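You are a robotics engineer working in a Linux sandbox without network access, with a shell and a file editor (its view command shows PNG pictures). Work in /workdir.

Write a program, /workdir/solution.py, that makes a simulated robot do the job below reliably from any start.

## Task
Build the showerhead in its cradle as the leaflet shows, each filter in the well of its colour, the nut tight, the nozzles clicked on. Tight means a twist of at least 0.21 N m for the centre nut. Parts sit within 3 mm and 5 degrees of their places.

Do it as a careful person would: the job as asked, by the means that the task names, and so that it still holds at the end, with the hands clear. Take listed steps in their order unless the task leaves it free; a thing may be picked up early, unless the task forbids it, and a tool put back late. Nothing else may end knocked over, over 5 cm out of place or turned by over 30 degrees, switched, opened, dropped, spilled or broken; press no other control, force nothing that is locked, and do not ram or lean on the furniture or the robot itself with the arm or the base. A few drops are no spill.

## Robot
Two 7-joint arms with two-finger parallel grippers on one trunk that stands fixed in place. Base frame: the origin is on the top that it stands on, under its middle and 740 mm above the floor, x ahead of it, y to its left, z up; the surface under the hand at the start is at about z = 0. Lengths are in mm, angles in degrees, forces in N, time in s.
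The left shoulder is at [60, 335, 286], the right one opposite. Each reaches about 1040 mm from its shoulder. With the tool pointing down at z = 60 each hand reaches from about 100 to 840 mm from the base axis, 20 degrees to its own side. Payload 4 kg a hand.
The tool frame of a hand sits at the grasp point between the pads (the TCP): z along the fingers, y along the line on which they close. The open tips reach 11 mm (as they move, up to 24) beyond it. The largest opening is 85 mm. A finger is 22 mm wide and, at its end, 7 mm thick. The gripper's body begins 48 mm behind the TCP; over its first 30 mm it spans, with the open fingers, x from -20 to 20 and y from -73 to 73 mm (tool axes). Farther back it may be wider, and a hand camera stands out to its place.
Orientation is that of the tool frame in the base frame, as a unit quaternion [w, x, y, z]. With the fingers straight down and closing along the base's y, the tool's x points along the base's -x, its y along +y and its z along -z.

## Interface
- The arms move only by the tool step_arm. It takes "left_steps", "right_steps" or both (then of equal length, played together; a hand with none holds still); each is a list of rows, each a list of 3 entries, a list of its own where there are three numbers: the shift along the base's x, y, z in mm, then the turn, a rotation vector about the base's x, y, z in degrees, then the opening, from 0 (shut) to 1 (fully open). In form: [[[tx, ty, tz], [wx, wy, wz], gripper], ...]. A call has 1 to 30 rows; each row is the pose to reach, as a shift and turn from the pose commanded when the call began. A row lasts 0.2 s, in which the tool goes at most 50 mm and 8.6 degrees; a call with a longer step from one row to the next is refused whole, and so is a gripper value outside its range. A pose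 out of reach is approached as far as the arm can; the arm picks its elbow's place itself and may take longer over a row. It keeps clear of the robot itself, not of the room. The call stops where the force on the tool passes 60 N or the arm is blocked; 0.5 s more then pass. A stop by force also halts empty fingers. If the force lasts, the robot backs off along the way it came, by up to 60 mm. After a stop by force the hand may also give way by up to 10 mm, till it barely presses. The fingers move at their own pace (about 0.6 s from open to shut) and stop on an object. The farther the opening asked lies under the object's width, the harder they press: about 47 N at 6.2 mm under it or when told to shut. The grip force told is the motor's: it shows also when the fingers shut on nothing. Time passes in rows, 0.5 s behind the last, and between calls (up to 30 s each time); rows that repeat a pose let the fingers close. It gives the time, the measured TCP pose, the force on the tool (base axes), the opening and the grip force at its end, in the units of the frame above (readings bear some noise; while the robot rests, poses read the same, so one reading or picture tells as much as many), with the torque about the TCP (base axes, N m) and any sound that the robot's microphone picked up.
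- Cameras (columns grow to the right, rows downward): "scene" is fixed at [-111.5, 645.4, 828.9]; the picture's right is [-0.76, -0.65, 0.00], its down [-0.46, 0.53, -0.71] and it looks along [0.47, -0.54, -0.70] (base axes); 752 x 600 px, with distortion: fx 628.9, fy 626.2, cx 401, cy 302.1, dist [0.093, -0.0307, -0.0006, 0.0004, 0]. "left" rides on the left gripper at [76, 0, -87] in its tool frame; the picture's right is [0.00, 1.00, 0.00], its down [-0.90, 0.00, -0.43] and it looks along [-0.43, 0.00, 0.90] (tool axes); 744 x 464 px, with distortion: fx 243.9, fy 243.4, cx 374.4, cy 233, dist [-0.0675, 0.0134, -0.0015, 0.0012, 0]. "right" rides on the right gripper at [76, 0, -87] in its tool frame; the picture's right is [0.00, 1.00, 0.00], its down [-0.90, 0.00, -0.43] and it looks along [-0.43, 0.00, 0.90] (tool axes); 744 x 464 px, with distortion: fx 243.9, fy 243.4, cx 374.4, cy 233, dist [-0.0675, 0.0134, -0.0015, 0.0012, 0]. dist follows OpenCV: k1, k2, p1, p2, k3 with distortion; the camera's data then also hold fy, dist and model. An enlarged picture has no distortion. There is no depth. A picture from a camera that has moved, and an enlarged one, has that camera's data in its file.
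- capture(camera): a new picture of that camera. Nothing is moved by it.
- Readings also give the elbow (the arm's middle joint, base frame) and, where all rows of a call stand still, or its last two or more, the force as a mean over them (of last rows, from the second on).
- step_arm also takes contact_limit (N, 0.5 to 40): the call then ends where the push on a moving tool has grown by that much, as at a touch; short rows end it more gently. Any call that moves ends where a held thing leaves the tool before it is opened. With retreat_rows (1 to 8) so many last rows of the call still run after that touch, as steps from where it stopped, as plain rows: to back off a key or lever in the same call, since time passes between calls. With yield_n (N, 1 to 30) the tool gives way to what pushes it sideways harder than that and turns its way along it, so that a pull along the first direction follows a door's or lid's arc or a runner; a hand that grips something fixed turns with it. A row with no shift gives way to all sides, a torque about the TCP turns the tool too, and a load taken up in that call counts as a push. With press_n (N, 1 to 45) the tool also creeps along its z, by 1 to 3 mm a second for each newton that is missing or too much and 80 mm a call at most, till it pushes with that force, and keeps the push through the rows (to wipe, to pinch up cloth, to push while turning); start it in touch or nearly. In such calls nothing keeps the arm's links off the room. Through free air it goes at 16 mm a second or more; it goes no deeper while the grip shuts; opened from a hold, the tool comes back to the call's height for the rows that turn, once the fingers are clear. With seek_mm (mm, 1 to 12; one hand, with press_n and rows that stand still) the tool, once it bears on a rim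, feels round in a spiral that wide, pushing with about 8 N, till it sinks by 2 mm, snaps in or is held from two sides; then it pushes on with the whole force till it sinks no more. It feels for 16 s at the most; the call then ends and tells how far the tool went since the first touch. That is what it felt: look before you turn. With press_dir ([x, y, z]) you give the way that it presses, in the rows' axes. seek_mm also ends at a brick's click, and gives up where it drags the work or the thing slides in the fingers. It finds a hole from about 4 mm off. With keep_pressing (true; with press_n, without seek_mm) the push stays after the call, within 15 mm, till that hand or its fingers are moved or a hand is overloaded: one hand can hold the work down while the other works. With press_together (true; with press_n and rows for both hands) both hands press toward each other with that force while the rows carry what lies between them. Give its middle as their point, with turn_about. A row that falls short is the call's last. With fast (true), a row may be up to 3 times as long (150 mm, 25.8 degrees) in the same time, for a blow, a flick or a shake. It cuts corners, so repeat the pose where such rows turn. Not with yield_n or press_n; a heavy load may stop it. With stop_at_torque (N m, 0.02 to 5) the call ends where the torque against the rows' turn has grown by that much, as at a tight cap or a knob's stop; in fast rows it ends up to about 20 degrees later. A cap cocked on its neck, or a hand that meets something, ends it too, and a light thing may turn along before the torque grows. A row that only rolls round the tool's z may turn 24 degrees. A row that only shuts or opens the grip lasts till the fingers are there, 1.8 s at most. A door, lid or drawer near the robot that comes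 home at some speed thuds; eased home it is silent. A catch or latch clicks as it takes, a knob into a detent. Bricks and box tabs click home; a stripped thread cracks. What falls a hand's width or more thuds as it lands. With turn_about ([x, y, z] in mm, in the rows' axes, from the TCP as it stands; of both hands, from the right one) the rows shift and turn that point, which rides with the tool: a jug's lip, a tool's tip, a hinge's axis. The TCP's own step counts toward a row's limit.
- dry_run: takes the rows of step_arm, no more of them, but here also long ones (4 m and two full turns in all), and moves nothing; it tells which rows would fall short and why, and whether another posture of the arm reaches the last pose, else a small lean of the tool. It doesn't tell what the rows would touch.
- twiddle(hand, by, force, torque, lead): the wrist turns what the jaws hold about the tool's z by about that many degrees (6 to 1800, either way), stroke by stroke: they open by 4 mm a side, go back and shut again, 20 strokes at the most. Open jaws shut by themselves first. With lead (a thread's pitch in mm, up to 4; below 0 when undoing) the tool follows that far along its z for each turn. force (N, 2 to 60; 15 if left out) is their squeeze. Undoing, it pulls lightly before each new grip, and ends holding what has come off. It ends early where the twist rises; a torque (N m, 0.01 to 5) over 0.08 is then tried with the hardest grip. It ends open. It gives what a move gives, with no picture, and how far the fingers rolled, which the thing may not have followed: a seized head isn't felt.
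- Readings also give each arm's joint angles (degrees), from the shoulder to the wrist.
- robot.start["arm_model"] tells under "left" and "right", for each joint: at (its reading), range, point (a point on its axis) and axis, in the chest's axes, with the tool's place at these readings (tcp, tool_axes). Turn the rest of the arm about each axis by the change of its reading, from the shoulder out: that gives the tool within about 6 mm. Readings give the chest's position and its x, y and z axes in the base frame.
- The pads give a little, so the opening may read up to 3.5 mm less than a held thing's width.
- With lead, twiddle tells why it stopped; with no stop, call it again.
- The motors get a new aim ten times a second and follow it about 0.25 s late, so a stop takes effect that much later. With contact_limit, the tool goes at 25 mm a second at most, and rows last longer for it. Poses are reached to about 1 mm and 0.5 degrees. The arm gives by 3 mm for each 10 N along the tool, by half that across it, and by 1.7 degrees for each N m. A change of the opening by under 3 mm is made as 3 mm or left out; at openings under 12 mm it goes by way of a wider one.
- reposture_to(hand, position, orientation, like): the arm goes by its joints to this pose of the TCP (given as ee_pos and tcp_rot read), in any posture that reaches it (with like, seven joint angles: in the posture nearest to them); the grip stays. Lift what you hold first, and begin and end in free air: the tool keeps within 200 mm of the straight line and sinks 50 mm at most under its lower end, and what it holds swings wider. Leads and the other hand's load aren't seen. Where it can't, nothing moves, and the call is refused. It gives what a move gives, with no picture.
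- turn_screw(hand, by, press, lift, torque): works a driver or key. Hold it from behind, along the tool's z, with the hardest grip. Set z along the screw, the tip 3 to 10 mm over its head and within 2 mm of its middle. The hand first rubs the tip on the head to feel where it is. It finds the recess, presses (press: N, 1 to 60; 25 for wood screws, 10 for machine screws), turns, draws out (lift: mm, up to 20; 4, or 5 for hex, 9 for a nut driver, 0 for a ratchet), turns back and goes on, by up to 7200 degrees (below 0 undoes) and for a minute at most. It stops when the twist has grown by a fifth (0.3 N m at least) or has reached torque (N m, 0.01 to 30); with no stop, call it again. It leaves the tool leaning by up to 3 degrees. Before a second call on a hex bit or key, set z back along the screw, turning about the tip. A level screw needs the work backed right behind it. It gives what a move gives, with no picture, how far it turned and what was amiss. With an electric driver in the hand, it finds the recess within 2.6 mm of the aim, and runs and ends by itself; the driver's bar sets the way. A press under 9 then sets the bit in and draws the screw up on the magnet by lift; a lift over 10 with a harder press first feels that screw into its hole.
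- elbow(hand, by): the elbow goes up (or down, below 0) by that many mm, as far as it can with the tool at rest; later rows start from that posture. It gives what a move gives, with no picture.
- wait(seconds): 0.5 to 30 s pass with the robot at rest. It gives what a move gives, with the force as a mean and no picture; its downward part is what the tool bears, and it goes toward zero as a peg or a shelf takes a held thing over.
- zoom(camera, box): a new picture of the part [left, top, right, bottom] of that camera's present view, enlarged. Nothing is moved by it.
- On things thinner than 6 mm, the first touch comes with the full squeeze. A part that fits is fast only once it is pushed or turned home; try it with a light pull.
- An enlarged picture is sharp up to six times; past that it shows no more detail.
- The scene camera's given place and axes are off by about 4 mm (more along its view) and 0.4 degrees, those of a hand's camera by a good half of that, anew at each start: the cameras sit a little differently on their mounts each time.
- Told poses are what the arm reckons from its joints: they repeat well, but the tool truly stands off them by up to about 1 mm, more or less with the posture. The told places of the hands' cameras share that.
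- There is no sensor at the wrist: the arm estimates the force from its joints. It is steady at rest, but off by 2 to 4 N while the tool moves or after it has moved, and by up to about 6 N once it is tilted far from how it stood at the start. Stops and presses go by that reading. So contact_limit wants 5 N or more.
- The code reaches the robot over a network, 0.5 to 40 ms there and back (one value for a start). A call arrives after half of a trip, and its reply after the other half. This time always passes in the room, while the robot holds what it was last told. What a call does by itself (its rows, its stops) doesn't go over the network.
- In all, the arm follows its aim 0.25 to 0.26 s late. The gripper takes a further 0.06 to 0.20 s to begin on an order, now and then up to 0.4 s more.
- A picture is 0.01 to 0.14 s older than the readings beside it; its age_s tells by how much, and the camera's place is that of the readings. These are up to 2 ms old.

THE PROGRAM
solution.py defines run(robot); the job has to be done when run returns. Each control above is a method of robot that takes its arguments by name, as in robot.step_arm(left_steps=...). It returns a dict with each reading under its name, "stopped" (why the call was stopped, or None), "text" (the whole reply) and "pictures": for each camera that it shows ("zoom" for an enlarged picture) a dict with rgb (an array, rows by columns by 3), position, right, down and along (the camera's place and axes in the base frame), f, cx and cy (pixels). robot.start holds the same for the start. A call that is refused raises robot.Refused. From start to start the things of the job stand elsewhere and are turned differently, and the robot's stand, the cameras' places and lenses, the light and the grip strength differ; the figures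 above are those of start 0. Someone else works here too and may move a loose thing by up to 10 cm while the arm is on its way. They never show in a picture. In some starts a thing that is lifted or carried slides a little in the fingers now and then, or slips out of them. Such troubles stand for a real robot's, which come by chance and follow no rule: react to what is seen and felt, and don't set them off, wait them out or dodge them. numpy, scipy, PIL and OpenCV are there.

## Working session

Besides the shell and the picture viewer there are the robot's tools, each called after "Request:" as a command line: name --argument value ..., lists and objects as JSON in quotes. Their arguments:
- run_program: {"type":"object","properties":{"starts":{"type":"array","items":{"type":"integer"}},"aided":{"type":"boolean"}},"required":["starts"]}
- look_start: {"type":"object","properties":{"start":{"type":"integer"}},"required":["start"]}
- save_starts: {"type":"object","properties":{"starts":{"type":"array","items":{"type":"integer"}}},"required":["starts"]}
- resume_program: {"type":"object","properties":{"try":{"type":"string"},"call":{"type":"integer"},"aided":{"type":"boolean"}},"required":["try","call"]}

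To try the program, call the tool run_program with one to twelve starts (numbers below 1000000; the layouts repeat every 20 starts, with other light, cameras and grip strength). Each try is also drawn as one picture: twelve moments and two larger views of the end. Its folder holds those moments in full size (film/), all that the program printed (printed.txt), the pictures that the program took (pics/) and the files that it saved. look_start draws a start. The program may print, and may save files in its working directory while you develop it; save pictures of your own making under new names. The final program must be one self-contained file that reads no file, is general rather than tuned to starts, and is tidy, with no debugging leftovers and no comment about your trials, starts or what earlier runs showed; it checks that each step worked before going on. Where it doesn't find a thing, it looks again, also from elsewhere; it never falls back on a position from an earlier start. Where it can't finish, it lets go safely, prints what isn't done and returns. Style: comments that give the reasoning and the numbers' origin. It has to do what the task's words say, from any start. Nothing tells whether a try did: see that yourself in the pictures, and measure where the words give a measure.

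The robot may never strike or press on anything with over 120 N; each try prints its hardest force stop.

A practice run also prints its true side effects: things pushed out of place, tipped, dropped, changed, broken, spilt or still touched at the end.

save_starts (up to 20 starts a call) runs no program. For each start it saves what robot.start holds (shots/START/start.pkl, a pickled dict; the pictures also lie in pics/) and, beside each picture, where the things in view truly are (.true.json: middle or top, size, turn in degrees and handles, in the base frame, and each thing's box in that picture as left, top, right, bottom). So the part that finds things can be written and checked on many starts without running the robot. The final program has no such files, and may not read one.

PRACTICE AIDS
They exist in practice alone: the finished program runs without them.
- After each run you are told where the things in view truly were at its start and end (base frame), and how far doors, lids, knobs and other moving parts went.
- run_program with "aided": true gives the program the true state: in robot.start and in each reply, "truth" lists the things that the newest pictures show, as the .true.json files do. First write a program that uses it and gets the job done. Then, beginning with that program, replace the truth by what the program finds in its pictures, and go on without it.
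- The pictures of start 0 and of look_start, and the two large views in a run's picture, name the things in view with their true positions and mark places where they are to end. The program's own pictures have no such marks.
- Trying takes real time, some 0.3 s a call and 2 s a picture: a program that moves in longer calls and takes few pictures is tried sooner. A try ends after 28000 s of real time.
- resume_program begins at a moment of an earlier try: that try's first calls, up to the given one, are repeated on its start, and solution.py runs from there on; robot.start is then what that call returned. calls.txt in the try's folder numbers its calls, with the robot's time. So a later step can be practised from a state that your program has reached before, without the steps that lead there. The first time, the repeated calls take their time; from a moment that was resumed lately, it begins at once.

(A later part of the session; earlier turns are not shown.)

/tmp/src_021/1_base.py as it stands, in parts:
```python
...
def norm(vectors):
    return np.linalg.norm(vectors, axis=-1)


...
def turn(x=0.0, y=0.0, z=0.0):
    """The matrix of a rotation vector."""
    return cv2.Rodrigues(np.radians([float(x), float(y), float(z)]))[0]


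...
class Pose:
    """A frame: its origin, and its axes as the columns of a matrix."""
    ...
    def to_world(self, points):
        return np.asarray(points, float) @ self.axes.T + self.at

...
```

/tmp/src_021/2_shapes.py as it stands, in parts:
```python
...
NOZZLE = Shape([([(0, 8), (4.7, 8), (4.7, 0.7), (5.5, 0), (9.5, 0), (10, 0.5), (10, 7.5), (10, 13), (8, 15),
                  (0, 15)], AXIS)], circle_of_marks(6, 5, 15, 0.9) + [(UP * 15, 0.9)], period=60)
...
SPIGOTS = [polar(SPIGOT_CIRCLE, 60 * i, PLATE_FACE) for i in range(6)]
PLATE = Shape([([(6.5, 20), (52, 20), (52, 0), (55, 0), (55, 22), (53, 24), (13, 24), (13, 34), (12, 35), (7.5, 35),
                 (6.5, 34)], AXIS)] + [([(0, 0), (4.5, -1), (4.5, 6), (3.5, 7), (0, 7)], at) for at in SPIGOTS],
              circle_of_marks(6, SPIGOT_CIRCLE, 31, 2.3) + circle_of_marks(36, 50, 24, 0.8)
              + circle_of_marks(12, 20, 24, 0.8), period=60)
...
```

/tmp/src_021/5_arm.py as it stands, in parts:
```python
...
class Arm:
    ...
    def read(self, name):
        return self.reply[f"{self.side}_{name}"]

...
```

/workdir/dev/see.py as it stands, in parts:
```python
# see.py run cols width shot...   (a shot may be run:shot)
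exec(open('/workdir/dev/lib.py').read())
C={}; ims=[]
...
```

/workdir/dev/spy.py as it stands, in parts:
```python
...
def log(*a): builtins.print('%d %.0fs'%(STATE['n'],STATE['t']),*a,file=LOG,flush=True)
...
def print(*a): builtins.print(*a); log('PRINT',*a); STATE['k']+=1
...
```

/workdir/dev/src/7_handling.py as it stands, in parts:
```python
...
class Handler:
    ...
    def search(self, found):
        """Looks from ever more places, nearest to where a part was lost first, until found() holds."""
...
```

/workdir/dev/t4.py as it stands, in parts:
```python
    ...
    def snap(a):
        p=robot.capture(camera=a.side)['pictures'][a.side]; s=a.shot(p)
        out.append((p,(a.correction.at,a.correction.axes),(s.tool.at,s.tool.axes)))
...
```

```bash
cd /workdir; cat dev/src/3_vision.py dev/src/4_finding.py; cat dev/lib.py; cat dev/noz.py; ls runs | tail -30; ls /tmp/e*.py
```

```text
# ---------------------------------------------------------------------------------- pictures

def tip_reach(opening):
    """How far the finger tips stand beyond the TCP: they swing on 57 mm links, 11 when open, 24 when shut."""
    return min(24.0, float(np.sqrt(57.15 ** 2 - (opening / 2 - 5) ** 2)) - 32.1)


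class Shot:
    """A picture with its camera. For a hand's camera also the tool's pose and the fingers' opening."""

    def __init__(self, picture, correction=Pose(), tool=None, opening=85.0):
        self.rgb = np.ascontiguousarray(picture["rgb"][..., :3], np.uint8)
        self.camera = told_camera(picture) @ correction
        self.focal = np.array([picture["f"], picture.get("fy", picture["f"])], float)
        self.centre = np.array([picture["cx"], picture["cy"]], float)
        self.distortion = picture.get("dist")
        self.size = np.array(self.rgb.shape[1::-1])
        self.tool, self.opening = tool, opening
        # In logarithms a contrast is the same in light and shade; the 25 keeps the grain of black down.
        self.tones = np.log(self.rgb.astype(np.float32) + 25)
        self._blurred = {}

    def project(self, points):
        local = self.camera.to_local(points)
        flat = local[..., :2] / np.maximum(local[..., 2:], 1.0)
        if self.distortion is not None:
            k1, k2, p1, p2, k3 = self.distortion
            x, y = flat[..., 0].clip(-3, 3), flat[..., 1].clip(-3, 3)
            r2 = x * x + y * y
            radial = 1 + r2 * (k1 + r2 * (k2 + r2 * k3))
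            flat = np.stack([x * radial + 2 * p1 * x * y + p2 * (r2 + 2 * x * x),
                             y * radial + 2 * p2 * x * y + p1 * (r2 + 2 * y * y)], -1)
        return flat * self.focal + self.centre

    def scale(self, point):
        """Pixels for a millimetre at that point."""
        return self.focal[0] / max(self.camera.to_local(point)[2], 20.0)

    def blurred(self, sigma):
        sigma = round(float(sigma), 1)
        if sigma not in self._blurred:
            self._blurred[sigma] = cv2.GaussianBlur(self.tones, (0, 0), sigma)
        return self._blurred[sigma]

    def shows(self, points):
        """Which points lie in the frame and not behind the camera's own gripper."""
        pixels = self.project(points)
        seen = ((pixels > 3) & (pixels < self.size - 4)).all(-1)
        if self.tool is None:
            return seen
        eye, local = self.tool.to_local(self.camera.at), self.tool.to_local(points)
        half, tip = self.opening / 2, tip_reach(self.opening)
        # Where the line of sight crosses planes of the tool's x, it must miss pads, links and palm.
        for x in (28.0, 19.0, 11.0, 0.0, -11.0):
            share = (eye[0] - x) / np.maximum(eye[0] - local[..., 0], 1e-6)
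            y = abs(eye[1] + share * (local[..., 1] - eye[1]))
            z = eye[2] + share * (local[..., 2] - eye[2])
            blocked = z < -53
            if abs(x) < 20:
                blocked |= (z < tip - 34) & (y > np.interp(z, [-70, tip - 44], [5, half - 2]))
            if abs(x) < 12:
                blocked |= (z < tip + 0.5) & (y > half - 0.4) & (y < half + 15)
            seen &= ~(blocked & (share < 1))
        return seen

    def normals(self, points, tangents):
        """The pixels of edge points, and the unit vectors across the edges there."""
        pixels = self.project(points)
        along = unit(self.project(points + 0.01 * tangents) - pixels)
        return pixels, along[..., ::-1] * [1, -1]


def told_camera(picture):
    axes = np.stack([picture["right"], picture["down"], picture["along"]], 1)
    return Pose(picture["position"], Rotation.from_matrix(axes).as_matrix())


def sample(image, pixels):
    """The image at fractional pixels; the array of pixels may have any shape."""
    flat = pixels.reshape(-1, 2).astype(np.float32)
    padded = np.resize(flat, (len(flat) // 1024 + 1, 1024, 2))  # remap limits the sides of its map
    values = cv2.remap(image, padded, None, cv2.INTER_LINEAR, borderMode=cv2.BORDER_REPLICATE)
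    return values.reshape((-1,) + image.shape[2:])[:len(flat)].reshape(pixels.shape[:-1] + image.shape[2:])


# ------------------------------------------------------------------------ fitting shapes to edges

# A fit's slack: how far the pose may be off along and about the three axes.
LEVEL = [9, 9, 3, 0.3, 0.3, 30]  # for something that rests on a level face
ANYHOW = [9, 9, 9, 9, 9, 30]


@dataclass
class Fit:
    pose: Pose
    quality: float  # the share of the shape's visible edges that the picture bears out


def best_of(fits):
    return max(fits, key=lambda fit: fit.quality)


def edge_scores(shot, points, tangents, shifts, sigma):
    """For each shift of the edge points, how well they lie on the picture's edges (0 to 1)."""
    _, across = shot.normals(points, tangents)
    pixels = shot.project(points + shifts[:, None])
    image, step = shot.blurred(0.6 * sigma), 1.3 * sigma * across
    side = step[:, ::-1] * [1, -1]
    contrast = norm(sample(image, pixels + step) - sample(image, pixels - step))
    contrast -= norm(sample(image, pixels + side) - sample(image, pixels - side))
    return np.tanh(contrast.clip(0) / 0.25).mean(1)


def nearest_edges(shot, points, tangents, reach):
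    """The picture's edge across each point, within reach pixels: its place, normal and trust (0 to 1)."""
    pixels, across = shot.normals(points, tangents)
    offsets = span(reach + 1.5, 0.5)
    line = pixels[:, None] + offsets[:, None] * across[:, None]
    side = (across[:, ::-1] * [1, -1])[:, None]
    tones = sum(sample(shot.blurred(1.0), line + k * side) for k in (-2, 0, 2)) / 3
    slope = norm(tones[:, 4:] - tones[:, :-4])
    before, here, after, offsets = slope[:, :-2], slope[:, 1:-1], slope[:, 2:], offsets[3:-3]
    peaks = here * ((here >= before) & (here > after))
    best = np.arange(len(points)), (np.sqrt(peaks) * np.exp(-(offsets / reach) ** 2)).argmax(1)
    bend = np.minimum(before[best] - 2 * here[best] + after[best], -1e-6)
    offset = offsets[best[1]] + (0.25 * (before[best] - after[best]) / bend).clip(-0.5, 0.5)
    return pixels + offset[:, None] * across, across, ((peaks[best] - 0.02) / 0.06).clip(0, 1)


def settle(shot, points, tangents, pose, pivot, slack, reach, axes=np.eye(3)):
    """Moves a pose until its edge points lie on the picture's edges (robust Gauss-Newton)."""
    pivot, change = pose.to_world(pivot), np.zeros(6)
    prior = np.diag(1 / np.square(slack))
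    for pixels_out in (reach, reach, 0.7 * reach, 0.5 * reach, 0.35 * reach, 0, 0):
        pixels_out = max(pixels_out, 2.0)
        world = pose.to_world(points)
        found, across, trust = nearest_edges(shot, world, tangents @ pose.axes.T, pixels_out)
        pixels = shot.project(world)
        miss = ((found - pixels) * across).sum(1)
        motions = list(axes.T) + [np.radians(np.cross(axis, world - pivot)) for axis in axes.T]
        rates = np.stack([((shot.project(world + 0.01 * m) - pixels) * across).sum(1) / 0.01 for m in motions], 1)
        step = np.zeros(6)
        for _ in range(3):
            # Neighbouring points err alike, so each counts as a tenth of a one-pixel reading.
            weights = 0.1 * trust / (1 + ((miss - rates @ step) / (0.35 * pixels_out)) ** 2)
            step = np.linalg.solve(rates.T @ (weights[:, None] * rates) + prior,
                                   rates.T @ (weights * miss) - prior @ change)
        pose = pose.turned(turn(*axes @ step[3:]), pivot).shifted(axes @ step[:3])
        pivot, change = pivot + axes @ step[:3], change + step
    return Fit(pose, float(np.mean(trust / (1 + ((miss - rates @ step) / 1.3) ** 4))))


def in_sight(shot, points, others):
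    """Which points the picture shows: neither the gripper nor one of the other (shape, pose) pairs hides them."""
    seen = shot.shows(points)
    for other, place in others:
        seen[seen] = ~other.hides(place.to_local(points[seen]), place.to_local(shot.camera.at))
    return seen


def visible_edges(shot, shape, pose, with_marks, others=()):
    """Points and tangents, in the shape's frame, of the edges that the picture should show."""
    points, tangents = shape.edges(pose.to_local(shot.camera.at), with_marks)
    seen = in_sight(shot, pose.to_world(points), others)
    return points[seen], tangents[seen]


def best_shifts(shot, shape, poses, shifts, grain, others=()):
    """Each pose at the best of the shifts, which lie about grain mm apart; the best pose first."""
    ranked = []
    for pose in poses:
        points, tangents = visible_edges(shot, shape, pose, False, others)
        if len(points) < 30:
            ranked.append((-1.0, pose))
            continue
        thin = slice(None, None, len(points) // 250 + 1)
        sigma = max(1.0, 0.55 * grain * shot.scale(poses[0].at))
        scores = edge_scores(shot, pose.to_world(points[thin]), tangents[thin] @ pose.axes.T, shifts, sigma)
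        ranked.append((scores.max(), pose.shifted(shifts[scores.argmax()])))
    return [pose for _, pose in sorted(ranked, key=lambda entry: -entry[0])]


def best_spin(shot, shape, pose, reach, others):
    """Turns a shape about its own axis until its marks fall on spots darker than their surroundings."""
    poses = [pose @ Pose(axes=turn(z=angle)) for angle in span(min(reach, shape.period / 2), 0.5)]
    marks, scale = np.array([candidate.to_world(shape.marks) for candidate in poses]), shot.scale(pose.at)
    darkness = sample(shot.blurred(2 * scale) - shot.blurred(0.5 * scale), shot.project(marks)).sum(-1)
    return poses[(darkness.clip(0, 1) * in_sight(shot, marks, others)).sum(1).argmax()]


def fit_shape(shot, shape, poses, shifts, slack, others=(), axes=np.eye(3)):
    """Finds a shape near one of the poses: a search over the shifts, a finer one, then least squares."""
    pose = best_shifts(shot, shape, poses, shifts @ axes.T, 1.2, others)[0]
    sight = unit(pose.to_world(shape.middle) - shot.camera.at)
    sideways = unit(np.cross(sight, shot.camera.axes[:, 1]))
    fine = grid(span(1.2, 0.3), span(1.2, 0.3)) @ [sideways, np.cross(sight, sideways)]
    for with_marks in (False, True):
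        if with_marks and len(shape.marks):
            pose = best_spin(shot, shape, pose, slack[5], others)
        points, tangents = visible_edges(shot, shape, pose, with_marks, others)
        if len(points) < 30:
            return Fit(pose, 0.0)
        # A little nearer or farther, one edge of a chamfer passes for the other, so several distances are tried.
        fits, scale = [], shot.scale(pose.at)
        for nudges in (fine + depth * sight for depth in span(min(slack[2], 3), 1.5)):
            scores = edge_scores(shot, pose.to_world(points), tangents @ pose.axes.T, nudges, max(1.0, 0.17 * scale))
            start = pose.shifted(nudges[scores.argmax()])
            fits.append(settle(shot, points, tangents, start, shape.middle, slack, 0.55 * scale, axes))
        pose = best_of(fits).pose
    return best_of(fits)


def pad_edges(opening):
    """Straight edges of the two open pads in the tool frame: 22 mm wide, 37 mm long, 1.9 mm of rubber on 5 of metal."""
    face, tip = opening / 2, tip_reach(opening) + 0.15
    root = tip - 37
    lines = [((-10.8, face, root + 3), (-10.8, face, tip - 6)), ((-6, face, tip), (6, face, tip)),
             ((10.65, face + 1.87, root + 3), (10.65, face + 1.87, tip - 6)),
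             ((10.65, face + 6.95, root + 3), (10.65, face + 6.95, tip - 6)),
             ((10.65, face + 2.6, root), (10.65, face + 6.2, root))]
    lines = [np.array(line) * [1, side, 1] for line in lines for side in (1, -1)]
    return (np.concatenate([np.linspace(a, b, 16) for a, b in lines]),
            np.concatenate([np.tile(unit(b - a), (16, 1)) for a, b in lines]))


def fit_pads(shot):
    """Where the picture shows the tool to be, by its pads."""
    points, tangents = pad_edges(shot.opening)
    pose = shot.tool
    for reach, grain in ((9, 1.0), (1.5, 0.3)):  # a camera may sit several mm off its mount
        shifts = grid(*[span(reach, grain)] * 3) @ shot.camera.axes.T
        sigma = max(1.0, 0.55 * grain * shot.scale(pose.at))
        pose = pose.shifted(shifts[edge_scores(shot, pose.to_world(points), tangents @ pose.axes.T, shifts, sigma).argmax()])
    return settle(shot, points, tangents, pose, UP * 5, [5, 5, 5, 0.2, 0.2, 0.2], 3)



# --------------------------------------------------------------------- finding things in wide pictures

class Overview:
    """A wide picture, laid flat on the table, with the table's own colour learnt from it."""
    CELL = 2.5

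    def __init__(self, shot):
        self.shot = shot
        self.foot = shot.camera.at * [1, 1, 0]
        self.reach = 1.4 * shot.camera.at[2]  # beyond 55 degrees from the vertical, things hide each other
        spots = self.foot + grid(span(self.reach, 8), span(self.reach, 8), [0])
        tones = sample(shot.blurred(1.0), shot.project(spots[shot.shows(spots)]))
        # The top is reddish brown, unlike the walls and the leaflet: begin with the redder spots' median.
        redness = tones[:, 0] - tones[:, 1]
        away = norm(tones - np.median(tones[redness >= np.percentile(redness, 40)], 0))
        wood = away <= np.percentile(away, 40)
        for _ in range(4):
            self.wood = tones[wood].mean(0)
            spread = np.cov(tones[wood].T) + 0.012 ** 2 * np.eye(3) + 0.1 ** 2  # with grain, and shade
            self.whiten = np.linalg.cholesky(np.linalg.inv(spread)).astype(np.float32)
            wood = norm((tones - self.wood) @ self.whiten) < 2.8
        self.strangeness = norm((shot.blurred(1.0) - self.wood) @ self.whiten)  # in standard deviations

    def sees_table(self, points):
        """Through which points the camera sees a patch of bare table."""
        bare = cv2.morphologyEx((self.strangeness < 3).astype(np.uint8), cv2.MORPH_OPEN, np.ones((9, 9), np.uint8))
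        return (sample(bare * 255, self.shot.project(points)) > 250) & self.shot.shows(points)

    def blobs(self, radius, height):
        """Spots of about that radius that differ from their surroundings nearly all round, the plainest first."""
        cell = self.CELL * (1 if radius < 20 else 2)
        line = span(self.reach + 3 * radius, cell)
        spots = (self.foot + grid(line, line, [height])).reshape(len(line), len(line), 3)
        pixels, seen = self.shot.project(spots), self.shot.shows(spots)
        colour = (sample(self.shot.tones, pixels) - self.wood) @ self.whiten
        colour /= np.maximum(norm(colour) / 8, 1)[..., None]  # or a gaudy small thing passes for a large one
        # Chrome mirrors the table, so its mean colour is little apart; its mean strangeness still is.
        flat = np.dstack([colour, 1.5 * sample(self.strangeness, pixels).clip(1.5, 5)])
        inside, outside = (cv2.GaussianBlur(flat, (0, 0), sigma / cell) for sigma in (0.45 * radius, 0.25 * radius))
        steps = [np.round(polar((1.3 * radius + 14) / cell, angle)[:2]).astype(int) for angle in range(0, 360, 30)]
        contrasts = np.array([inside - np.roll(outside, step, (0, 1)) for step in steps])
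        # Taken along their mean direction, so that an edge, which lies between its two sides, scores nothing.
        score = np.sort((contrasts * unit(contrasts.mean(0))).sum(-1), 0)[1:4].mean(0) * seen
        peak = score == cv2.dilate(score, np.ones((2 * int(1.3 * radius / cell) + 1,) * 2, np.uint8))
        peak &= (score > 3) & (norm((spots - self.foot)[..., :2]) < self.reach)
        peak &= cv2.erode(seen.astype(np.uint8), np.ones((2 * int(0.8 * radius / cell) + 1,) * 2, np.uint8)) > 0
        return spots[peak][np.argsort(-score[peak])]


def colour_name(shot, points):
    """The kit's colours lie far enough apart for fixed limits, whatever a camera's cast."""
    red, green, blue = np.median(sample(shot.tones, shot.project(points)), 0)
    if blue - green > 0.2:
        return "blue"
    if green - red > 0.12:
        return "teal" if blue - green > -0.25 else "green"
    if red - green > 0.3:
        return "orange"
    return "black" if green < np.log(25 + 108) else "white"


def part_colour(shot, shape, pose, others=()):
    """The colour of a small part's wall and the rims of its ends."""
    rings = [(shape.radius - 1.5, 0), (shape.radius - 1.5, shape.height), (shape.radius, shape.height / 2)]
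    points = pose.to_world([polar(r, angle, z) for r, z in rings for angle in range(0, 360, 10)])
    seen = in_sight(shot, points, [(shape, pose), *others])
    return colour_name(shot, points[seen]) if seen.any() else None


def recognise(shot, shape, colours, spot, tilts, floors, others):
    """Fits a shape of one of the colours to a blob, at one of the tilts (any way round) on one of the floors."""
    rise = (shot.camera.at - spot) / (shot.camera.at - spot)[2]  # along the line of sight, for each mm of height
    large, level = shape.radius > 20, len(floors) == 1 and all(tilt % 90 == 0 for tilt in tilts)
    poses = []
    for tilt in tilts:
        across, along = abs(np.sin(np.radians(tilt))), abs(np.cos(np.radians(tilt)))
        middle = spot + rise * (np.mean(floors) + shape.radius * across + shape.height / 2 * along - spot[2])
        ways = np.arange(0, 90, 7.5) if shape is BODY else np.linspace(0, 360, int(23 * across) + 1, endpoint=False)
        poses += [Pose(middle, turn(z=way) @ turn(y=tilt)) @ Pose(-shape.middle) for way in ways]
    reach, grain = (27, 3.0) if large else (14, 2.0)  # how far a blob's middle may be from the thing's
    frame = np.array([[1, 0, 0], [0, 1, 0], rise])
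    shifts = grid(span(reach, grain), span(reach, grain), floors - np.mean(floors)) @ frame
    fine = grid(span(grain, 1), span(grain, 1), [0] if level else span(9, 3)) @ frame
    guesses = (pose for pose in best_shifts(shot, shape, poses, shifts, grain)
               if not colours or part_colour(shot, shape, pose) in colours)
    fits = [Fit(poses[0], 0.0)]
    for pose in itertools.islice(guesses, 3 if level else 8):
        nudges = grid([0], [0], span(6, 3) if len(poses) > 2 else [0]) if level else grid(*[span(7, 7)] * 3)
        nudged = [pose.turned(turn(*nudge), pose.to_world(shape.middle)) for nudge in nudges]
        pose = best_shifts(shot, shape, nudged, fine, 1.2)[0]
        fit = fit_shape(shot, shape, [pose], fine, [9, 9, 0.7, *LEVEL[3:]] if level else ANYHOW, others)
        # A sliver that looks out from behind something else fits any edge, so it counts for less.
        seen, whole = (len(visible_edges(shot, shape, fit.pose, False, each)[0]) for each in (others, ()))
        fits.append(Fit(fit.pose, fit.quality * min(1, seen / (0.6 * whole + 1))))
    return best_of(fits)
import glob,pickle,json,time,sys
exec(''.join(open(f).read() for f in sorted(glob.glob('/workdir/dev/src/[1-9]*.py'))))
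def survey(n):
    f=glob.glob(f'/workdir/runs/012_start{n}/survey.pkl')[0]
    return [Shot(p,Pose(*c),Pose(*t)) for p,c,t in pickle.load(open(f,'rb'))]
def truth(n):
    T={}
    for f in glob.glob(f'/workdir/shots/{n%20}/pics/*.true.json'):
        d=json.load(open(f))
        for t in (d if isinstance(d,list) else d['things']): T[t['name'],round(t['centre'][0]),round(t['centre'][1])]=t
    return list(T.values())
STARTS=[24,45,66,87,109,132,155,178]
ARGS={}
def unplain(x):
    if isinstance(x,dict): return Pose(*x['P']) if 'P' in x else globals()[x['S']]
    return [unplain(y) for y in x] if isinstance(x,list) else x
def replay(run,i,shot):
    fn,a,k=ARGS[run,i]; return globals()[fn](shot,*unplain(a),**dict(unplain(k)))
def load(run):
    shots,fits={},[]
    f=open(glob.glob(f'/workdir/runs/{run}*/shots.pkl')[0],'rb')
    while True:
        try: e=pickle.load(f)
        except Exception: break
        if e[0]=='shot': shots[e[1]['name']]=e[1]
        elif e[0]=='args': ARGS[run,len(fits)-1]=e[2:]
        else: fits.append(e[1:])
    return shots,fits
def mkshot(d):
    s=Shot.__new__(Shot); s.__dict__.update(d); s.rgb=cv2.imdecode(d['jpg'],1); s.camera=Pose(*d['camera']); s.tool=Pose(*d['tool'])
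    s.tones=np.log(s.rgb.astype(np.float32)+25); s._blurred={}; return s
def draw(s,items,label=''):
    im=s.rgb.copy()
    for shape,pose in items:
        pts,_=visible_edges(s,shape,pose,True)
        for u in s.project(pose.to_world(pts)): cv2.circle(im,tuple(int(v) for v in u*16),20,(255,0,0),-1,cv2.LINE_AA,4)
    cv2.putText(im,label,(4,22),0,.75,(255,255,0),2,cv2.LINE_AA); return im
def sheet(ims,cols,w,out='/tmp/m.png'):
    ims=[cv2.resize(i,(w,int(w*.624)),interpolation=cv2.INTER_AREA) for i in ims]
    while len(ims)%cols: ims.append(ims[0]*0)
    cv2.imwrite(out,np.vstack([np.hstack(ims[i:i+cols]) for i in range(0,len(ims),cols)])[...,::-1])
class FakeRobot:
    Refused=ValueError
    def __init__(s,start): s.start=start
    def dry_run(s,**k): return {'text':'ok'}
def offline(run,state):
    d=glob.glob(f'/workdir/runs/{run}*')[0]+'/'; s=pickle.load(open(d+'state%d.pkl'%state,'rb'))
    b=Builder(FakeRobot(pickle.load(open(d+'start.pkl','rb')))); r=b.room
    r.parts=[Part(KINDS[k],Pose(*p),seated) for k,p,seated in s['parts']]; r.body=Pose(*s['body'])
    U=lambda a:np.unpackbits(a)[:r.free.size].reshape(r.free.shape).astype(bool)
    r.free,r.blocked,r.tall,r.on_table=U(s['free']),U(s['blocked']),s['tall'].astype(float),s['on_table']
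    for a in b.arms: a.aim=a.rest
    b.arm=b.arms[s['arm']]; return b
np.set_printoptions(suppress=True)
import re,sys,glob,numpy as np
for d in sorted(x for a in sys.argv[1:] for x in glob.glob('/workdir/runs/%s*'%a)):
    out=[];cur='';snap=''
    for l in open(d+'/log.txt'):
        if 's fill ' in l:
            cur=l.split()[-1]
            if cur=='nozzle': out.append('|')
        if cur!='nozzle': continue
        if 'HEARD snap' in l: snap='*'
        m=re.search(r'chose the showerhead (.)',l)
        if m: out.append(m[1])
        m=re.search(r'press (\d+) calls.*peak \[(.*)\]',l)
        if m: out.append('%s%s:%.0f'%(snap,m[1],float(m[2].split(',')[2]))); snap=''
    print(d[-3:],*out)
018_start24
019_start21
019_start24
019_start42
019_start87
020_start24
021_start220
021_start221
021_start222
021_start223
021_start224
021_start225
021_start226
021_start227
021_start228
021_start229
021_start230
021_start231
022_start232
022_start233
022_start234
022_start235
022_start236
022_start237
022_start238
022_start239
022_start243
022_start245
022_start247
022_start249
/tmp/e.py
/tmp/e1.py
/tmp/e2.py
/tmp/e3.py
```

```bash
cd /workdir; grep -n "fill nozzle" runs/022_start236/log.txt | head; awk '/fill nozzle/{c++} c>=1&&c<=2' runs/022_start236/log.txt | cut -c1-200; cat /tmp/e3.py; ls runs/022_start236
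```

```text
346:300 513s fill nozzle
365:330 547s fill nozzle
386:372 594s fill nozzle
405:401 624s fill nozzle
463:474 709s fill nozzle
482:510 748s fill nozzle
300 513s fill nozzle
300 513s search 
300 513s take nozzle
302 518s   chose it left cost 0.0 lean 0 head -45 open 38 [395. -15.  27.] failed 0 (0.1s)
303 518s  fit s0303 look_closely NOZZLE [393.1 -16.1   0.3] tilt 0.1 yaw -8.3 q 0.94  (0.3s)
303 518s  fit s0303 look_closely NOZZLE [393.  -16.   13.5] tilt 179.9 yaw -16.6 q 0.51  (0.3s)
303 518s   colour teal r-g -0.48 b-g -0.07 g 69 look_closely
305 521s touch 10  [392.8, -15.9, 26.4] 37.6
307 524s insert nozzle
309 527s   chose the showerhead left cost 1.8 lean 0 head 30 open 0 [351. 119.  89.] failed 0 (0.1s)
310 527s  fit s0310 measure_grip NOZZLE [268.5  71.7 122.8] tilt 0.3 yaw 66.8 q 0.76 grip [ 0.5  0.  27.3] swing -0.1 (0.3s)
311 527s  fit s0311 measure_carrier PLATE [320.8 100.6  37.3] tilt 0.2 yaw 30.0 q 0.69  (1.0s)
313 530s  fit s0313 measure_grip NOZZLE [351.8 118.4  80.4] tilt 0.0 yaw 66.7 q 0.74 grip [ 0.5  0.  27.3] swing -0.1 (0.3s)
315 532s touch 8 stopped in row 4 (left hand): the force on the tool changed  [352.0, 118.0, 95.1] 20.0
315 532s push_home nozzle nozzle
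318 535s  fit s0318 check NOZZLE [352.3 118.   67.7] tilt 0.3 yaw 66.8 q 0.93  (0.4s)
327 545s HEARD snap
328 546s   press 8 calls; off goal [0.2 0.6 3.8] peak [-2.0, -1.2, 20.6]
330 547s  fit s0330 check NOZZLE [352.5 118.6  62.4] tilt 0.4 yaw 66.8 q 0.93  (0.4s)
330 547s fill nozzle
330 547s search 
330 547s take nozzle
332 555s   chose it left cost 1.8 lean 0 head 270 open 38 [442.   4.  27.] failed 0 (0.1s)
333 555s  fit s0333 look_closely NOZZLE [440.7   2.8   0.7] tilt 0.1 yaw -21.0 q 0.90  (0.3s)
333 555s  fit s0333 look_closely NOZZLE [440.7   2.7  14.4] tilt 179.9 yaw 10.3 q 0.51  (0.3s)
333 555s   colour teal r-g -0.53 b-g -0.06 g 82 look_closely
335 558s touch 10  [440.6, 2.0, 27.0] 38.0
337 560s insert nozzle
339 562s   chose the showerhead left cost 0.7 lean 0 head 270 open 0 [321. 137.  88.] failed 0 (0.1s)
340 562s  fit s0340 measure_grip NOZZLE [320.9 161.1 125. ] tilt 0.2 yaw -21.8 q 0.77 grip [-0.7  0.  25.4] swing 0.0 (0.2s)
341 562s  fit s0341 measure_carrier PLATE [321.7 101.6  37.3] tilt 0.2 yaw 30.2 q 0.67  (0.3s)
343 564s  fit s0343 measure_grip NOZZLE [321.4 137.3  80.7] tilt 0.3 yaw -21.9 q 0.78 grip [-0.5  0.  25.2] swing -0.2 (0.1s)
345 567s touch 8 stopped in row 4 (left hand): the force on the tool changed  [322.3, 136.8, 93.4] 19.6
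345 567s push_home nozzle nozzle
348 569s  fit s0348 check NOZZLE [322.3 137.7  68.2] tilt 0.5 yaw 38.5 q 0.90  (0.2s)
355 577s HEARD snap
356 578s   press 6 calls; off goal [-0.6 -0.4  4.6] peak [-3.0, -1.2, 17.7]
358 579s  fit s0358 check NOZZLE [321.3 136.8  63.1] tilt 0.7 yaw 38.4 q 0.90  (0.2s)
370 593s   press 10 calls; off goal [-0.1 -0.1  3.9] peak [-7.2, 5.2, 52.1]
372 594s  fit s0372 check NOZZLE [321.  137.   62.4] tilt 0.3 yaw 38.5 q 0.89  (0.2s)
def run(robot):
    b=restore(robot,'019_start24',219); arm=b.arm; room=b.room
    def T(tag):
        r=b.robot.capture(camera='left')
        log(tag,arm.read('torque'),arm.read('ee_pos'),'head %.1f'%heading_of(arm.measured()),arm.read('grasp_force'),[t['yaw'] for t in true_of(r,'nut')+true_of(r,'plate')+true_of(r,'body')],arm.read('joint angles')[6],arm.read('elbow'))
    def still(p): arm.play([p]*4,pushing=True)
    at=np.array([270.7,100.1,99.5]); h=heading_of(arm.aim)
    arm.opening=40; still(Pose(at,tool_axes(h))); T('start')
    for k in range(1,4): h-=2; still(Pose(at,tool_axes(h))); T('free')
    for n in (2,4,10):
        arm.set_opening(0); still(arm.aim); T('shut')
        for k in range(n): h-=1.5; still(Pose(at,tool_axes(h))); T('turn')
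        arm.set_opening(38); still(arm.aim); T('open')
    t=arm.reply['t']; arm.reply=b.robot.elbow(hand='left',by=200); log(arm.reply['t']-t,arm.reply['text'][-300:]); T('elbow')
    arm.aim=arm.measured(); arm.move(arm.aim.shifted(UP*60)); T('up')
    for hh in (-48,-100,-150,-100,-48,0,50,100):
        arm.move(Pose(arm.aim.at,tool_axes(hh))); T('head')
    t=arm.reply['t']; arm.reply=b.robot.elbow(hand='left',by=200); log(arm.reply['t']-t); T('elbow')
    arm.play([arm.aim]*2); T('same')
calls.txt
film
film.png
log.txt
map.png
pics
printed.txt
shots.pkl
solution.py
start.pkl
state112.pkl
state128.pkl
state144.pkl
state160.pkl
state180.pkl
state253.pkl
state300.pkl
state33.pkl
state330.pkl
state372.pkl
state38.pkl
state401.pkl
state474.pkl
state510.pkl
state541.pkl
state92.pkl
trace.txt
```

```bash
cd /workdir; cat > dev/noz2.py <<'E'
exec(open('/workdir/dev/lib.py').read())
import re
rows=[]
for d in sorted(x for a in sys.argv[1:] for x in glob.glob('/workdir/runs/%s*'%a)):
    txt=open(d+'/log.txt').read().split('fill nozzle')[1:]
    for blk in txt:
        blk=blk[blk.rfind('insert nozzle'):]
        V=lambda s:np.array([float(x) for x in s.replace(',',' ').split()])
        pl=re.findall(r'measure_carrier PLATE \[(.*?)\] tilt \S+ yaw (\S+)',blk); ch=re.findall(r'(\d+) \S+  fit \S+ check NOZZLE \[(.*?)\] tilt (\S+) yaw \S+ q (\S+)',blk)
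        hd=re.search(r'showerhead (.).*head (\S+)',blk); pr=re.findall(r'(HEARD snap[^\n]*\n)?\d+ \S+   press (\d+) calls; off goal \[(.*?)\] peak \[(.*)\]',blk)
        tc=re.findall(r'touch 8.*\[(.*)\]',blk)
        if not(pl and ch and hd and pr): continue
        best={}
        for n,p,t,q in ch:
            if n not in best or float(q)>best[n][2]: best[n]=(V(p),float(t),float(q))
        ch=list(best.values())
        P=Pose(V(pl[-1][0]),turn(z=float(pl[-1][1]))); tg=min((P.to_world(s) for s in SPIGOTS),key=lambda s:norm(s-ch[0][0]))
        R=turn(z=float(hd[2]))
        a=(ch[0][0]-tg)@R; e=(ch[-1][0]-tg)@R
        rows.append([P.at[2]-38,*e,*(a-e),V(pr[0][3])[2],len(pr)])
        if len(sys.argv)==2: print(d[-3:],hd[1],'%4s'%hd[2],'pz %4.1f'%(P.at[2]-38),'end %4.1f %4.1f %4.1f'%tuple(e),'| off %4.1f %4.1f %4.1f'%tuple(a-e),'t%.0f'%ch[0][1],*['%s%.0f'%('*' if p[0] else '',V(p[3])[2]) for p in pr])
r=np.array(rows); print(r.mean(0).round(2),r.std(0).round(2)); print(np.corrcoef(r.T)[0].round(2))
E
python3 dev/noz2.py 022
```

```text
232 r   30 pz  0.1 end  0.3 -0.2  1.2 | off -0.4  0.5  4.7 t0 *26
232 r   89 pz -0.5 end  0.5  0.2  1.7 | off -0.3 -0.0  4.9 t0 *24
232 r  -31 pz -0.3 end  1.0  0.0  0.9 | off -1.1  0.7  5.5 t0 *19 51
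232 r   29 pz -0.8 end  0.1  0.2  1.6 | off -0.2  0.0  4.3 t0 *22
232 r   89 pz -0.4 end  0.1  0.1  0.9 | off -0.1 -0.5  5.8 t0 *20 53
232 r  -31 pz -0.7 end  0.4 -0.1  1.5 | off -0.2  1.1  5.5 t0 *23
233 l   29 pz -0.8 end  0.3  0.2  0.9 | off  0.6 -0.7  5.8 t0 *31
233 l  269 pz -1.0 end  0.7 -0.1  1.0 | off  0.1  0.3  5.5 t0 *22
233 l  -31 pz -1.3 end  0.3 -0.2  1.2 | off  0.1  0.2  5.1 t0 *18
233 r   30 pz -0.7 end  0.6 -0.2  1.4 | off -0.0  0.4  4.9 t0 *27
233 l  -90 pz -1.1 end  0.8 -0.2  1.1 | off -0.3  0.9  5.9 t0 *24
233 l  -30 pz -1.0 end -0.1  0.3  1.1 | off  0.6 -0.3  5.7 t0 *25
234 l   31 pz -1.6 end  0.0 -0.1  1.0 | off  0.4 -0.3  5.6 t0 *28
234 l  269 pz -1.6 end  0.1 -0.3  0.7 | off  0.2  0.4  5.4 t1 *26
234 l  -30 pz -1.4 end -0.1  0.1  0.6 | off  0.3  0.3  5.1 t0 *21
234 l   30 pz -1.5 end  0.2 -0.3  0.8 | off -0.2 -0.3  5.3 t0 *20
234 l  270 pz -1.5 end -0.1 -0.5  0.5 | off  0.3  1.0  5.7 t0 *20
234 l  -30 pz -1.1 end  0.6 -0.4  0.6 | off  0.1 -0.5  5.2 t0 47 54 *24
236 l   30 pz -0.7 end  0.5 -0.3  1.1 | off -0.5 -0.4  5.3 t0 *21
236 l  270 pz -0.7 end  0.6 -0.6  1.1 | off -0.7  1.3  5.8 t0 *18 52
236 l  -30 pz -0.7 end  0.3 -0.2  0.9 | off  0.2  0.0  5.1 t0 *26
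236 r   30 pz -0.5 end  0.1 -0.4  0.8 | off -0.0  0.6  5.7 t0 *27
236 r   90 pz -0.4 end -0.8  0.9  0.9 | off  1.8 -1.4  6.5 t0 *2
236 r  150 pz -0.4 end -0.1  0.2  0.6 | off  0.4 -0.5  5.5 t0 *23
237 r   30 pz -1.2 end  0.1 -0.5  1.3 | off  0.3  0.4  5.4 t0 *18
238 r   30 pz  0.0 end  0.3  0.2  0.8 | off -0.1  0.5  5.1 t0 *20
238 l  267 pz -0.3 end  0.4 -0.3  0.4 | off  0.1  0.6  5.7 t1 *29
238 r  147 pz -0.1 end  0.1  0.3  0.6 | off -0.0 -0.9  5.4 t0 *21
238 r   27 pz  0.1 end  0.6  0.9  0.4 | off -0.3  0.3  6.3 t0 *34
238 r   87 pz  0.2 end -0.6 -1.1  0.0 | off  1.4  1.3  6.8 t0 49 49 *32
238 r  147 pz  0.3 end -0.0  0.0  0.1 | off  0.1 -0.8  6.1 t0 *32
239 r   30 pz -1.2 end  0.1 -0.1  0.9 | off  0.3  0.2  5.2 t0 *20
239 l  270 pz -0.9 end  1.0  0.2  1.8 | off -0.6 -0.1  3.6 t0 *17
239 l  -30 pz -0.8 end -0.2 -2.7  1.3 | off  0.6  3.0  5.4 t0 *16 49
239 l   30 pz -0.4 end -0.0  0.1  0.8 | off  0.6 -0.4  5.4 t0 *22
239 l  -89 pz -0.6 end  0.1  0.1  1.0 | off  0.6  0.5  5.9 t0 *1
239 r  -29 pz -0.4 end -0.0  0.1  0.6 | off  0.5  0.5  5.2 t0 *21
243 r   30 pz -0.7 end  0.3 -0.5  0.9 | off  0.1  0.6  5.9 t0 *31
243 r   89 pz -0.9 end -0.3 -0.2  0.9 | off  1.0  0.3  5.8 t0 *34
243 r  -31 pz -0.6 end  0.2 -0.2  0.5 | off -0.3  0.9  5.8 t0 *21
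243 r   30 pz -0.8 end  0.2 -0.8  1.2 | off -0.1  1.1  5.3 t0 *24
243 l  270 pz -1.0 end  0.5 -0.1  0.9 | off  0.1  0.8  6.0 t0 *48
243 l  -30 pz -0.6 end  0.3 -0.1  0.5 | off  0.3  0.1  5.4 t0 *24
245 l   30 pz -0.6 end -0.2 -0.4  0.5 | off  0.5 -0.1  5.7 t0 *16 53
245 l  269 pz -0.7 end -0.1  0.2  0.6 | off  0.7  0.2  5.9 t1 *23
245 l  -31 pz -0.5 end  0.1  0.3  0.5 | off  0.9 -0.1  6.0 t0 *27
245 l   30 pz -0.5 end -0.1  0.6  0.6 | off  0.1 -0.5  5.1 t0 *24
245 l  270 pz -0.8 end  0.3  0.0  0.6 | off  0.5  0.5  5.9 t0 *31
245 l  -30 pz -0.8 end  0.0 -0.2  0.6 | off  0.4  0.1  5.5 t0 *47
247 r  -15 pz -0.9 end  0.2 -0.2  0.7 | off  0.1  0.8  5.8 t0 *24
247 r   44 pz -0.7 end -0.9  0.4  0.5 | off  0.2  0.1  5.6 t0 *27
247 l  -76 pz -0.7 end  0.5  0.0  0.9 | off  0.4 -0.2  5.6 t0 *25
247 l  -15 pz -0.8 end  0.1  0.4  0.7 | off  0.5 -0.2  5.1 t0 *22
247 l   45 pz -0.8 end  0.1 -0.1  0.4 | off  0.0 -0.4  5.7 t0 *23
247 l  -75 pz -0.7 end -0.2 -0.2  0.0 | off  0.6  0.2  6.0 t0 49 *20
249 l  210 pz -1.1 end  0.6 -0.0  1.4 | off -1.1  0.2  5.6 t0 *22
249 l  269 pz -1.6 end  0.4  0.0  0.8 | off -0.6  0.7  5.9 t0 *22
249 l  -31 pz -1.4 end  0.2 -0.1  0.6 | off  0.5  0.1  5.7 t0 *17
249 l   29 pz -1.6 end  0.0  0.2  0.8 | off  0.1 -0.8  5.5 t0 *22
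249 l  269 pz -1.7 end  0.4 -0.2  1.1 | off  0.2  0.9  5.0 t0 *21
249 r  149 pz -0.5 end -0.1 -0.2  0.6 | off -0.3 -0.4  5.6 t0 *27
[-0.77  0.18 -0.1   0.83  0.15  0.21  5.52 24.73  1.16] [0.46 0.36 0.48 0.37 0.5  0.67 0.48 9.01 0.45]
[ 1.   -0.1   0.13 -0.26  0.05 -0.08  0.2   0.13  0.19]
```

```bash
cd /workdir; cat dev/tr.sh; for s in 234 245 247 243; do echo == $s; grep "press " runs/022_start$s/log.txt | tail -4 | cut -c1-120; done
```

```text
#!/bin/sh
# tr.sh run from to: the calls, shortened
sed -n "$2,$3p" /workdir/runs/$1/trace.txt | sed -E "s/\[[-0-9., ]{34,}\]//; s/'head pan[^']*',? ?//; s/step_arm \{'(.)[a-z]*_steps': /\1/; s/; the commanded pose.*//; s/the force on the tool changed by as much as was asked/contact/; s/\[-?0.[01], -?0.[01], -?0.[01]\]/0/g; s/ \[\]$//" | cut -c1-${W:-220}
== 234
465 665s   press 7 calls; off goal [-0.6  0.1  4.7] peak [-1.7, -0.5, 19.7]
497 699s   press 10 calls; off goal [ 0.5 -0.2  9.4] peak [-5.3, 1.5, 47.1]
512 715s   press 11 calls; off goal [-0.9 -0.6  8.6] peak [-6.9, 0.3, 53.8]
523 727s   press 7 calls; off goal [ 0.4 -0.3  4.1] peak [-3.7, 1.9, 24.4]
== 245
421 664s   press 7 calls; off goal [ 0.  -0.1  3.6] peak [-2.8, 5.3, 27.1]
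450 696s   press 7 calls; off goal [-0.7  1.1  3.3] peak [-1.2, 1.4, 24.2]
482 734s   press 9 calls; off goal [-0.4  0.5  3.9] peak [-2.4, 0.5, 31.0]
514 769s   press 10 calls; off goal [-0.5  0.6  3.8] peak [-3.7, 3.3, 47.4]
== 247
424 627s   press 7 calls; off goal [-0.4  0.6  4.1] peak [-1.7, 0.9, 21.7]
469 677s   press 7 calls; off goal [-0.6  0.4  3.7] peak [-2.0, 1.6, 22.8]
501 711s   press 10 calls; off goal [-0.1  0.3  9.1] peak [-1.7, 2.5, 49.0]
512 722s   press 7 calls; off goal [-0.3 -0.4  3.8] peak [-1.3, -0.4, 19.7]
== 243
357 592s   press 7 calls; off goal [-0.3 -0.1  3.7] peak [-3.3, -0.8, 20.7]
386 621s   press 7 calls; off goal [ 0.1 -0.2  3.8] peak [-3.2, -3.5, 23.7]
430 666s   press 12 calls; off goal [-1.   0.5  4.1] peak [-3.7, 2.6, 48.5]
461 698s   press 9 calls; off goal [-0.4 -0.1  4. ] peak [-3.1, 1.3, 24.4]
```

```bash
cd /workdir; W=130 dev/tr.sh 022_start247 486 512; echo; W=130 dev/tr.sh 022_start245 504 514
```

```text
486 l(4, [0.0, 0.0, -10.2], 0, 0.0), 'contact_limit': 8} -> 695.1 [306.8, 90.7, 95.1] [-1.4, 0.5, -0.8] 19.5 48.9  ["stopped in ro
487 l(2, 0, 0, 28.0)} -> 696.2 [306.8, 90.7, 95.0] [-1.3, 0.1, -1.7] 28.5 0.0 
488 l(4, [0.0, -0.5, 45.0], 0, 28.0)} -> 697.5 [306.5, 90.5, 139.6] [-0.7, -0.5, -1.3] 28.5 0.1 
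489 zoom {'camera': 'left', 'box': [311, 202, 435, 279]} -> 
490 l(3, [-0.1, 1.2, 0.0], [-0.6, -0.0, -0.0], 0.0)} -> 698.9 [307.0, 91.5, 139.9] [-1.5, -0.3, -0.8] 0.0 35.3 
491 l(3, [-0.1, 0.0, -31.7], 0, 0.0)} -> 700.0 [306.3, 91.4, 108.2] [-0.7, 0.3, 0.3] 0.0 35.5 
492 l(3, [0.2, 0.2, -2.5], 0, 0.0)} -> 701.1 [306.5, 91.4, 107.0] [-2.6, -1.0, 3.6] 0.0 39.0 
493 l(3, [-0.2, 0.0, -2.5], 0, 0.0)} -> 702.3 [306.7, 91.2, 106.8] [-2.8, 1.0, 11.1] 0.0 38.8 
494 l(3, [-0.4, 0.4, -2.6], 0, 0.0)} -> 703.4 [306.9, 91.2, 106.6] [-2.2, 1.4, 15.7] 0.0 39.0 
495 l(3, [-0.5, 0.5, -2.6], 0, 0.0)} -> 704.5 [306.9, 91.1, 106.6] [-2.0, 1.2, 20.7] 0.0 39.3 
496 l(3, [-0.5, 0.5, -2.5], 0, 0.0)} -> 705.6 [306.9, 91.6, 106.3] [-2.3, 0.4, 27.5] 0.0 39.0 
497 l(3, [-0.5, 0.0, -2.5], 0, 0.0)} -> 706.7 [306.9, 91.4, 106.2] [-2.1, 2.3, 32.7] 0.0 39.2 
498 l(3, [-0.5, 0.4, -2.5], 0, 0.0)} -> 707.8 [306.9, 91.4, 106.2] [-1.2, 2.6, 37.4] 0.0 38.9 
499 l(3, [-0.4, 0.5, -2.5], 0, 0.0)} -> 708.9 [306.9, 91.5, 106.0] [-1.8, 1.5, 44.2] 0.0 39.0 
500 l(3, [-0.4, 0.2, -2.5], 0, 0.0)} -> 710.0 [306.9, 91.6, 105.8] [-1.7, 2.5, 49.0] 0.0 38.6 
501 l(2, [3.7, -2.8, 20.3], 0, 0.0)} -> 710.9 [306.4, 91.9, 106.4] [-1.7, 0.7, 1.8] 0.0 35.5 
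502 l(3, [-0.4, 0.0, 34.2], 0, 28.0)} -> 712.0 [306.4, 91.9, 140.1] [-0.1, -1.2, -0.5] 27.9 0.0 
503 zoom {'camera': 'left', 'box': [311, 200, 435, 277]} -> 
504 l(3, 0, 0, 0.0)} -> 713.7 [306.2, 91.7, 140.1] [0.1, -1.1, -0.4] 0.0 39.5 
505 l(3, [0.1, -0.0, -32.2], 0, 0.0)} -> 714.8 [306.3, 91.4, 107.5] [-0.9, -0.4, 0.6] 0.0 39.3 
506 l(3, [0.2, 0.2, -2.5], 0, 0.0)} -> 716.0 [306.7, 91.4, 106.3] [-0.8, -1.4, 3.2] 0.0 38.6 
507 l(3, [-0.1, 0.1, -2.5], 0, 0.0)} -> 717.0 [306.7, 91.2, 106.1] [-1.2, 0.4, 8.0] 0.0 38.6 
508 l(3, [-0.2, 0.4, -2.6], 0, 0.0)} -> 718.2 [306.8, 91.3, 106.0] [-1.5, -0.4, 15.2] 0.0 38.6 
509 l(3, [-0.3, 0.3, -2.6], 0, 0.0)} -> 719.3 [307.2, 91.2, 105.8] [-2.0, 0.3, 20.0] 0.0 39.2 
510 l(3, [-0.7, 0.4, -2.6], 0, 0.0)} -> 720.4 [307.7, 91.1, 105.7] [0.4, 1.0, 27.0] 0.0 39.2 
511 l(3, [-0.8, 0.6, -2.5], 0, 0.0)} -> 721.5 [306.0, 91.3, 100.8] [-1.3, -0.4, 19.7] 0.0 38.8  ['heard: snap']
512 l(2, [1.5, -2.3, 8.4], 0, 0.0)} -> 722.4 [306.2, 91.2, 101.1] [-0.6, -0.4, 1.2] 0.0 39.5 

504 l(3, [-0.1, 0.0, -31.7], 0, 0.0)} -> 758.2 [302.4, 81.8, 108.2] [-1.3, 0.0, 1.1] 0.0 31.6 
505 l(3, [-0.4, 0.0, -2.5], 0, 0.0)} -> 759.4 [301.5, 81.8, 106.5] [-0.9, -0.3, 1.6] 0.0 31.5 
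506 l(3, [0.4, -0.0, -2.5], 0, 0.0)} -> 760.5 [301.8, 81.7, 106.3] [-2.9, 1.8, 8.5] 0.0 31.5 
507 l(3, [-0.1, 0.3, -2.6], 0, 0.0)} -> 761.6 [301.8, 81.6, 106.3] [-2.6, 2.0, 13.0] 0.0 31.7 
508 l(3, [-0.1, 0.4, -2.5], 0, 0.0)} -> 762.8 [302.0, 81.5, 106.1] [-4.7, 1.8, 20.3] 0.0 32.2 
509 l(3, [-0.5, 0.5, -2.6], 0, 0.0)} -> 763.9 [302.0, 81.7, 106.1] [-4.2, 1.8, 24.6] 0.0 32.1 
510 l(3, [-0.4, 0.3, -2.5], 0, 0.0)} -> 765.0 [302.0, 81.7, 106.0] [-3.7, 2.0, 31.4] 0.0 31.6 
511 l(3, [-0.3, 0.4, -2.5], 0, 0.0)} -> 766.2 [302.1, 81.6, 105.8] [-4.3, 2.7, 35.9] 0.0 32.0 
512 l(3, [-0.5, 0.5, -2.5], 0, 0.0)} -> 767.3 [302.1, 81.6, 105.8] [-3.9, 2.7, 40.5] 0.0 31.6 
513 l(3, [-0.5, 0.5, -2.5], 0, 0.0)} -> 768.5 [302.0, 81.6, 105.7] [-3.7, 3.3, 47.4] 0.0 31.6 
514 l(2, [2.3, -3.2, 20.2], 0, 0.0)} -> 769.1 [301.4, 82.4, 100.8] [-0.9, 0.6, 3.0] 0.0 32.3  ['heard: snap', 'stopped in row 1 (l
```

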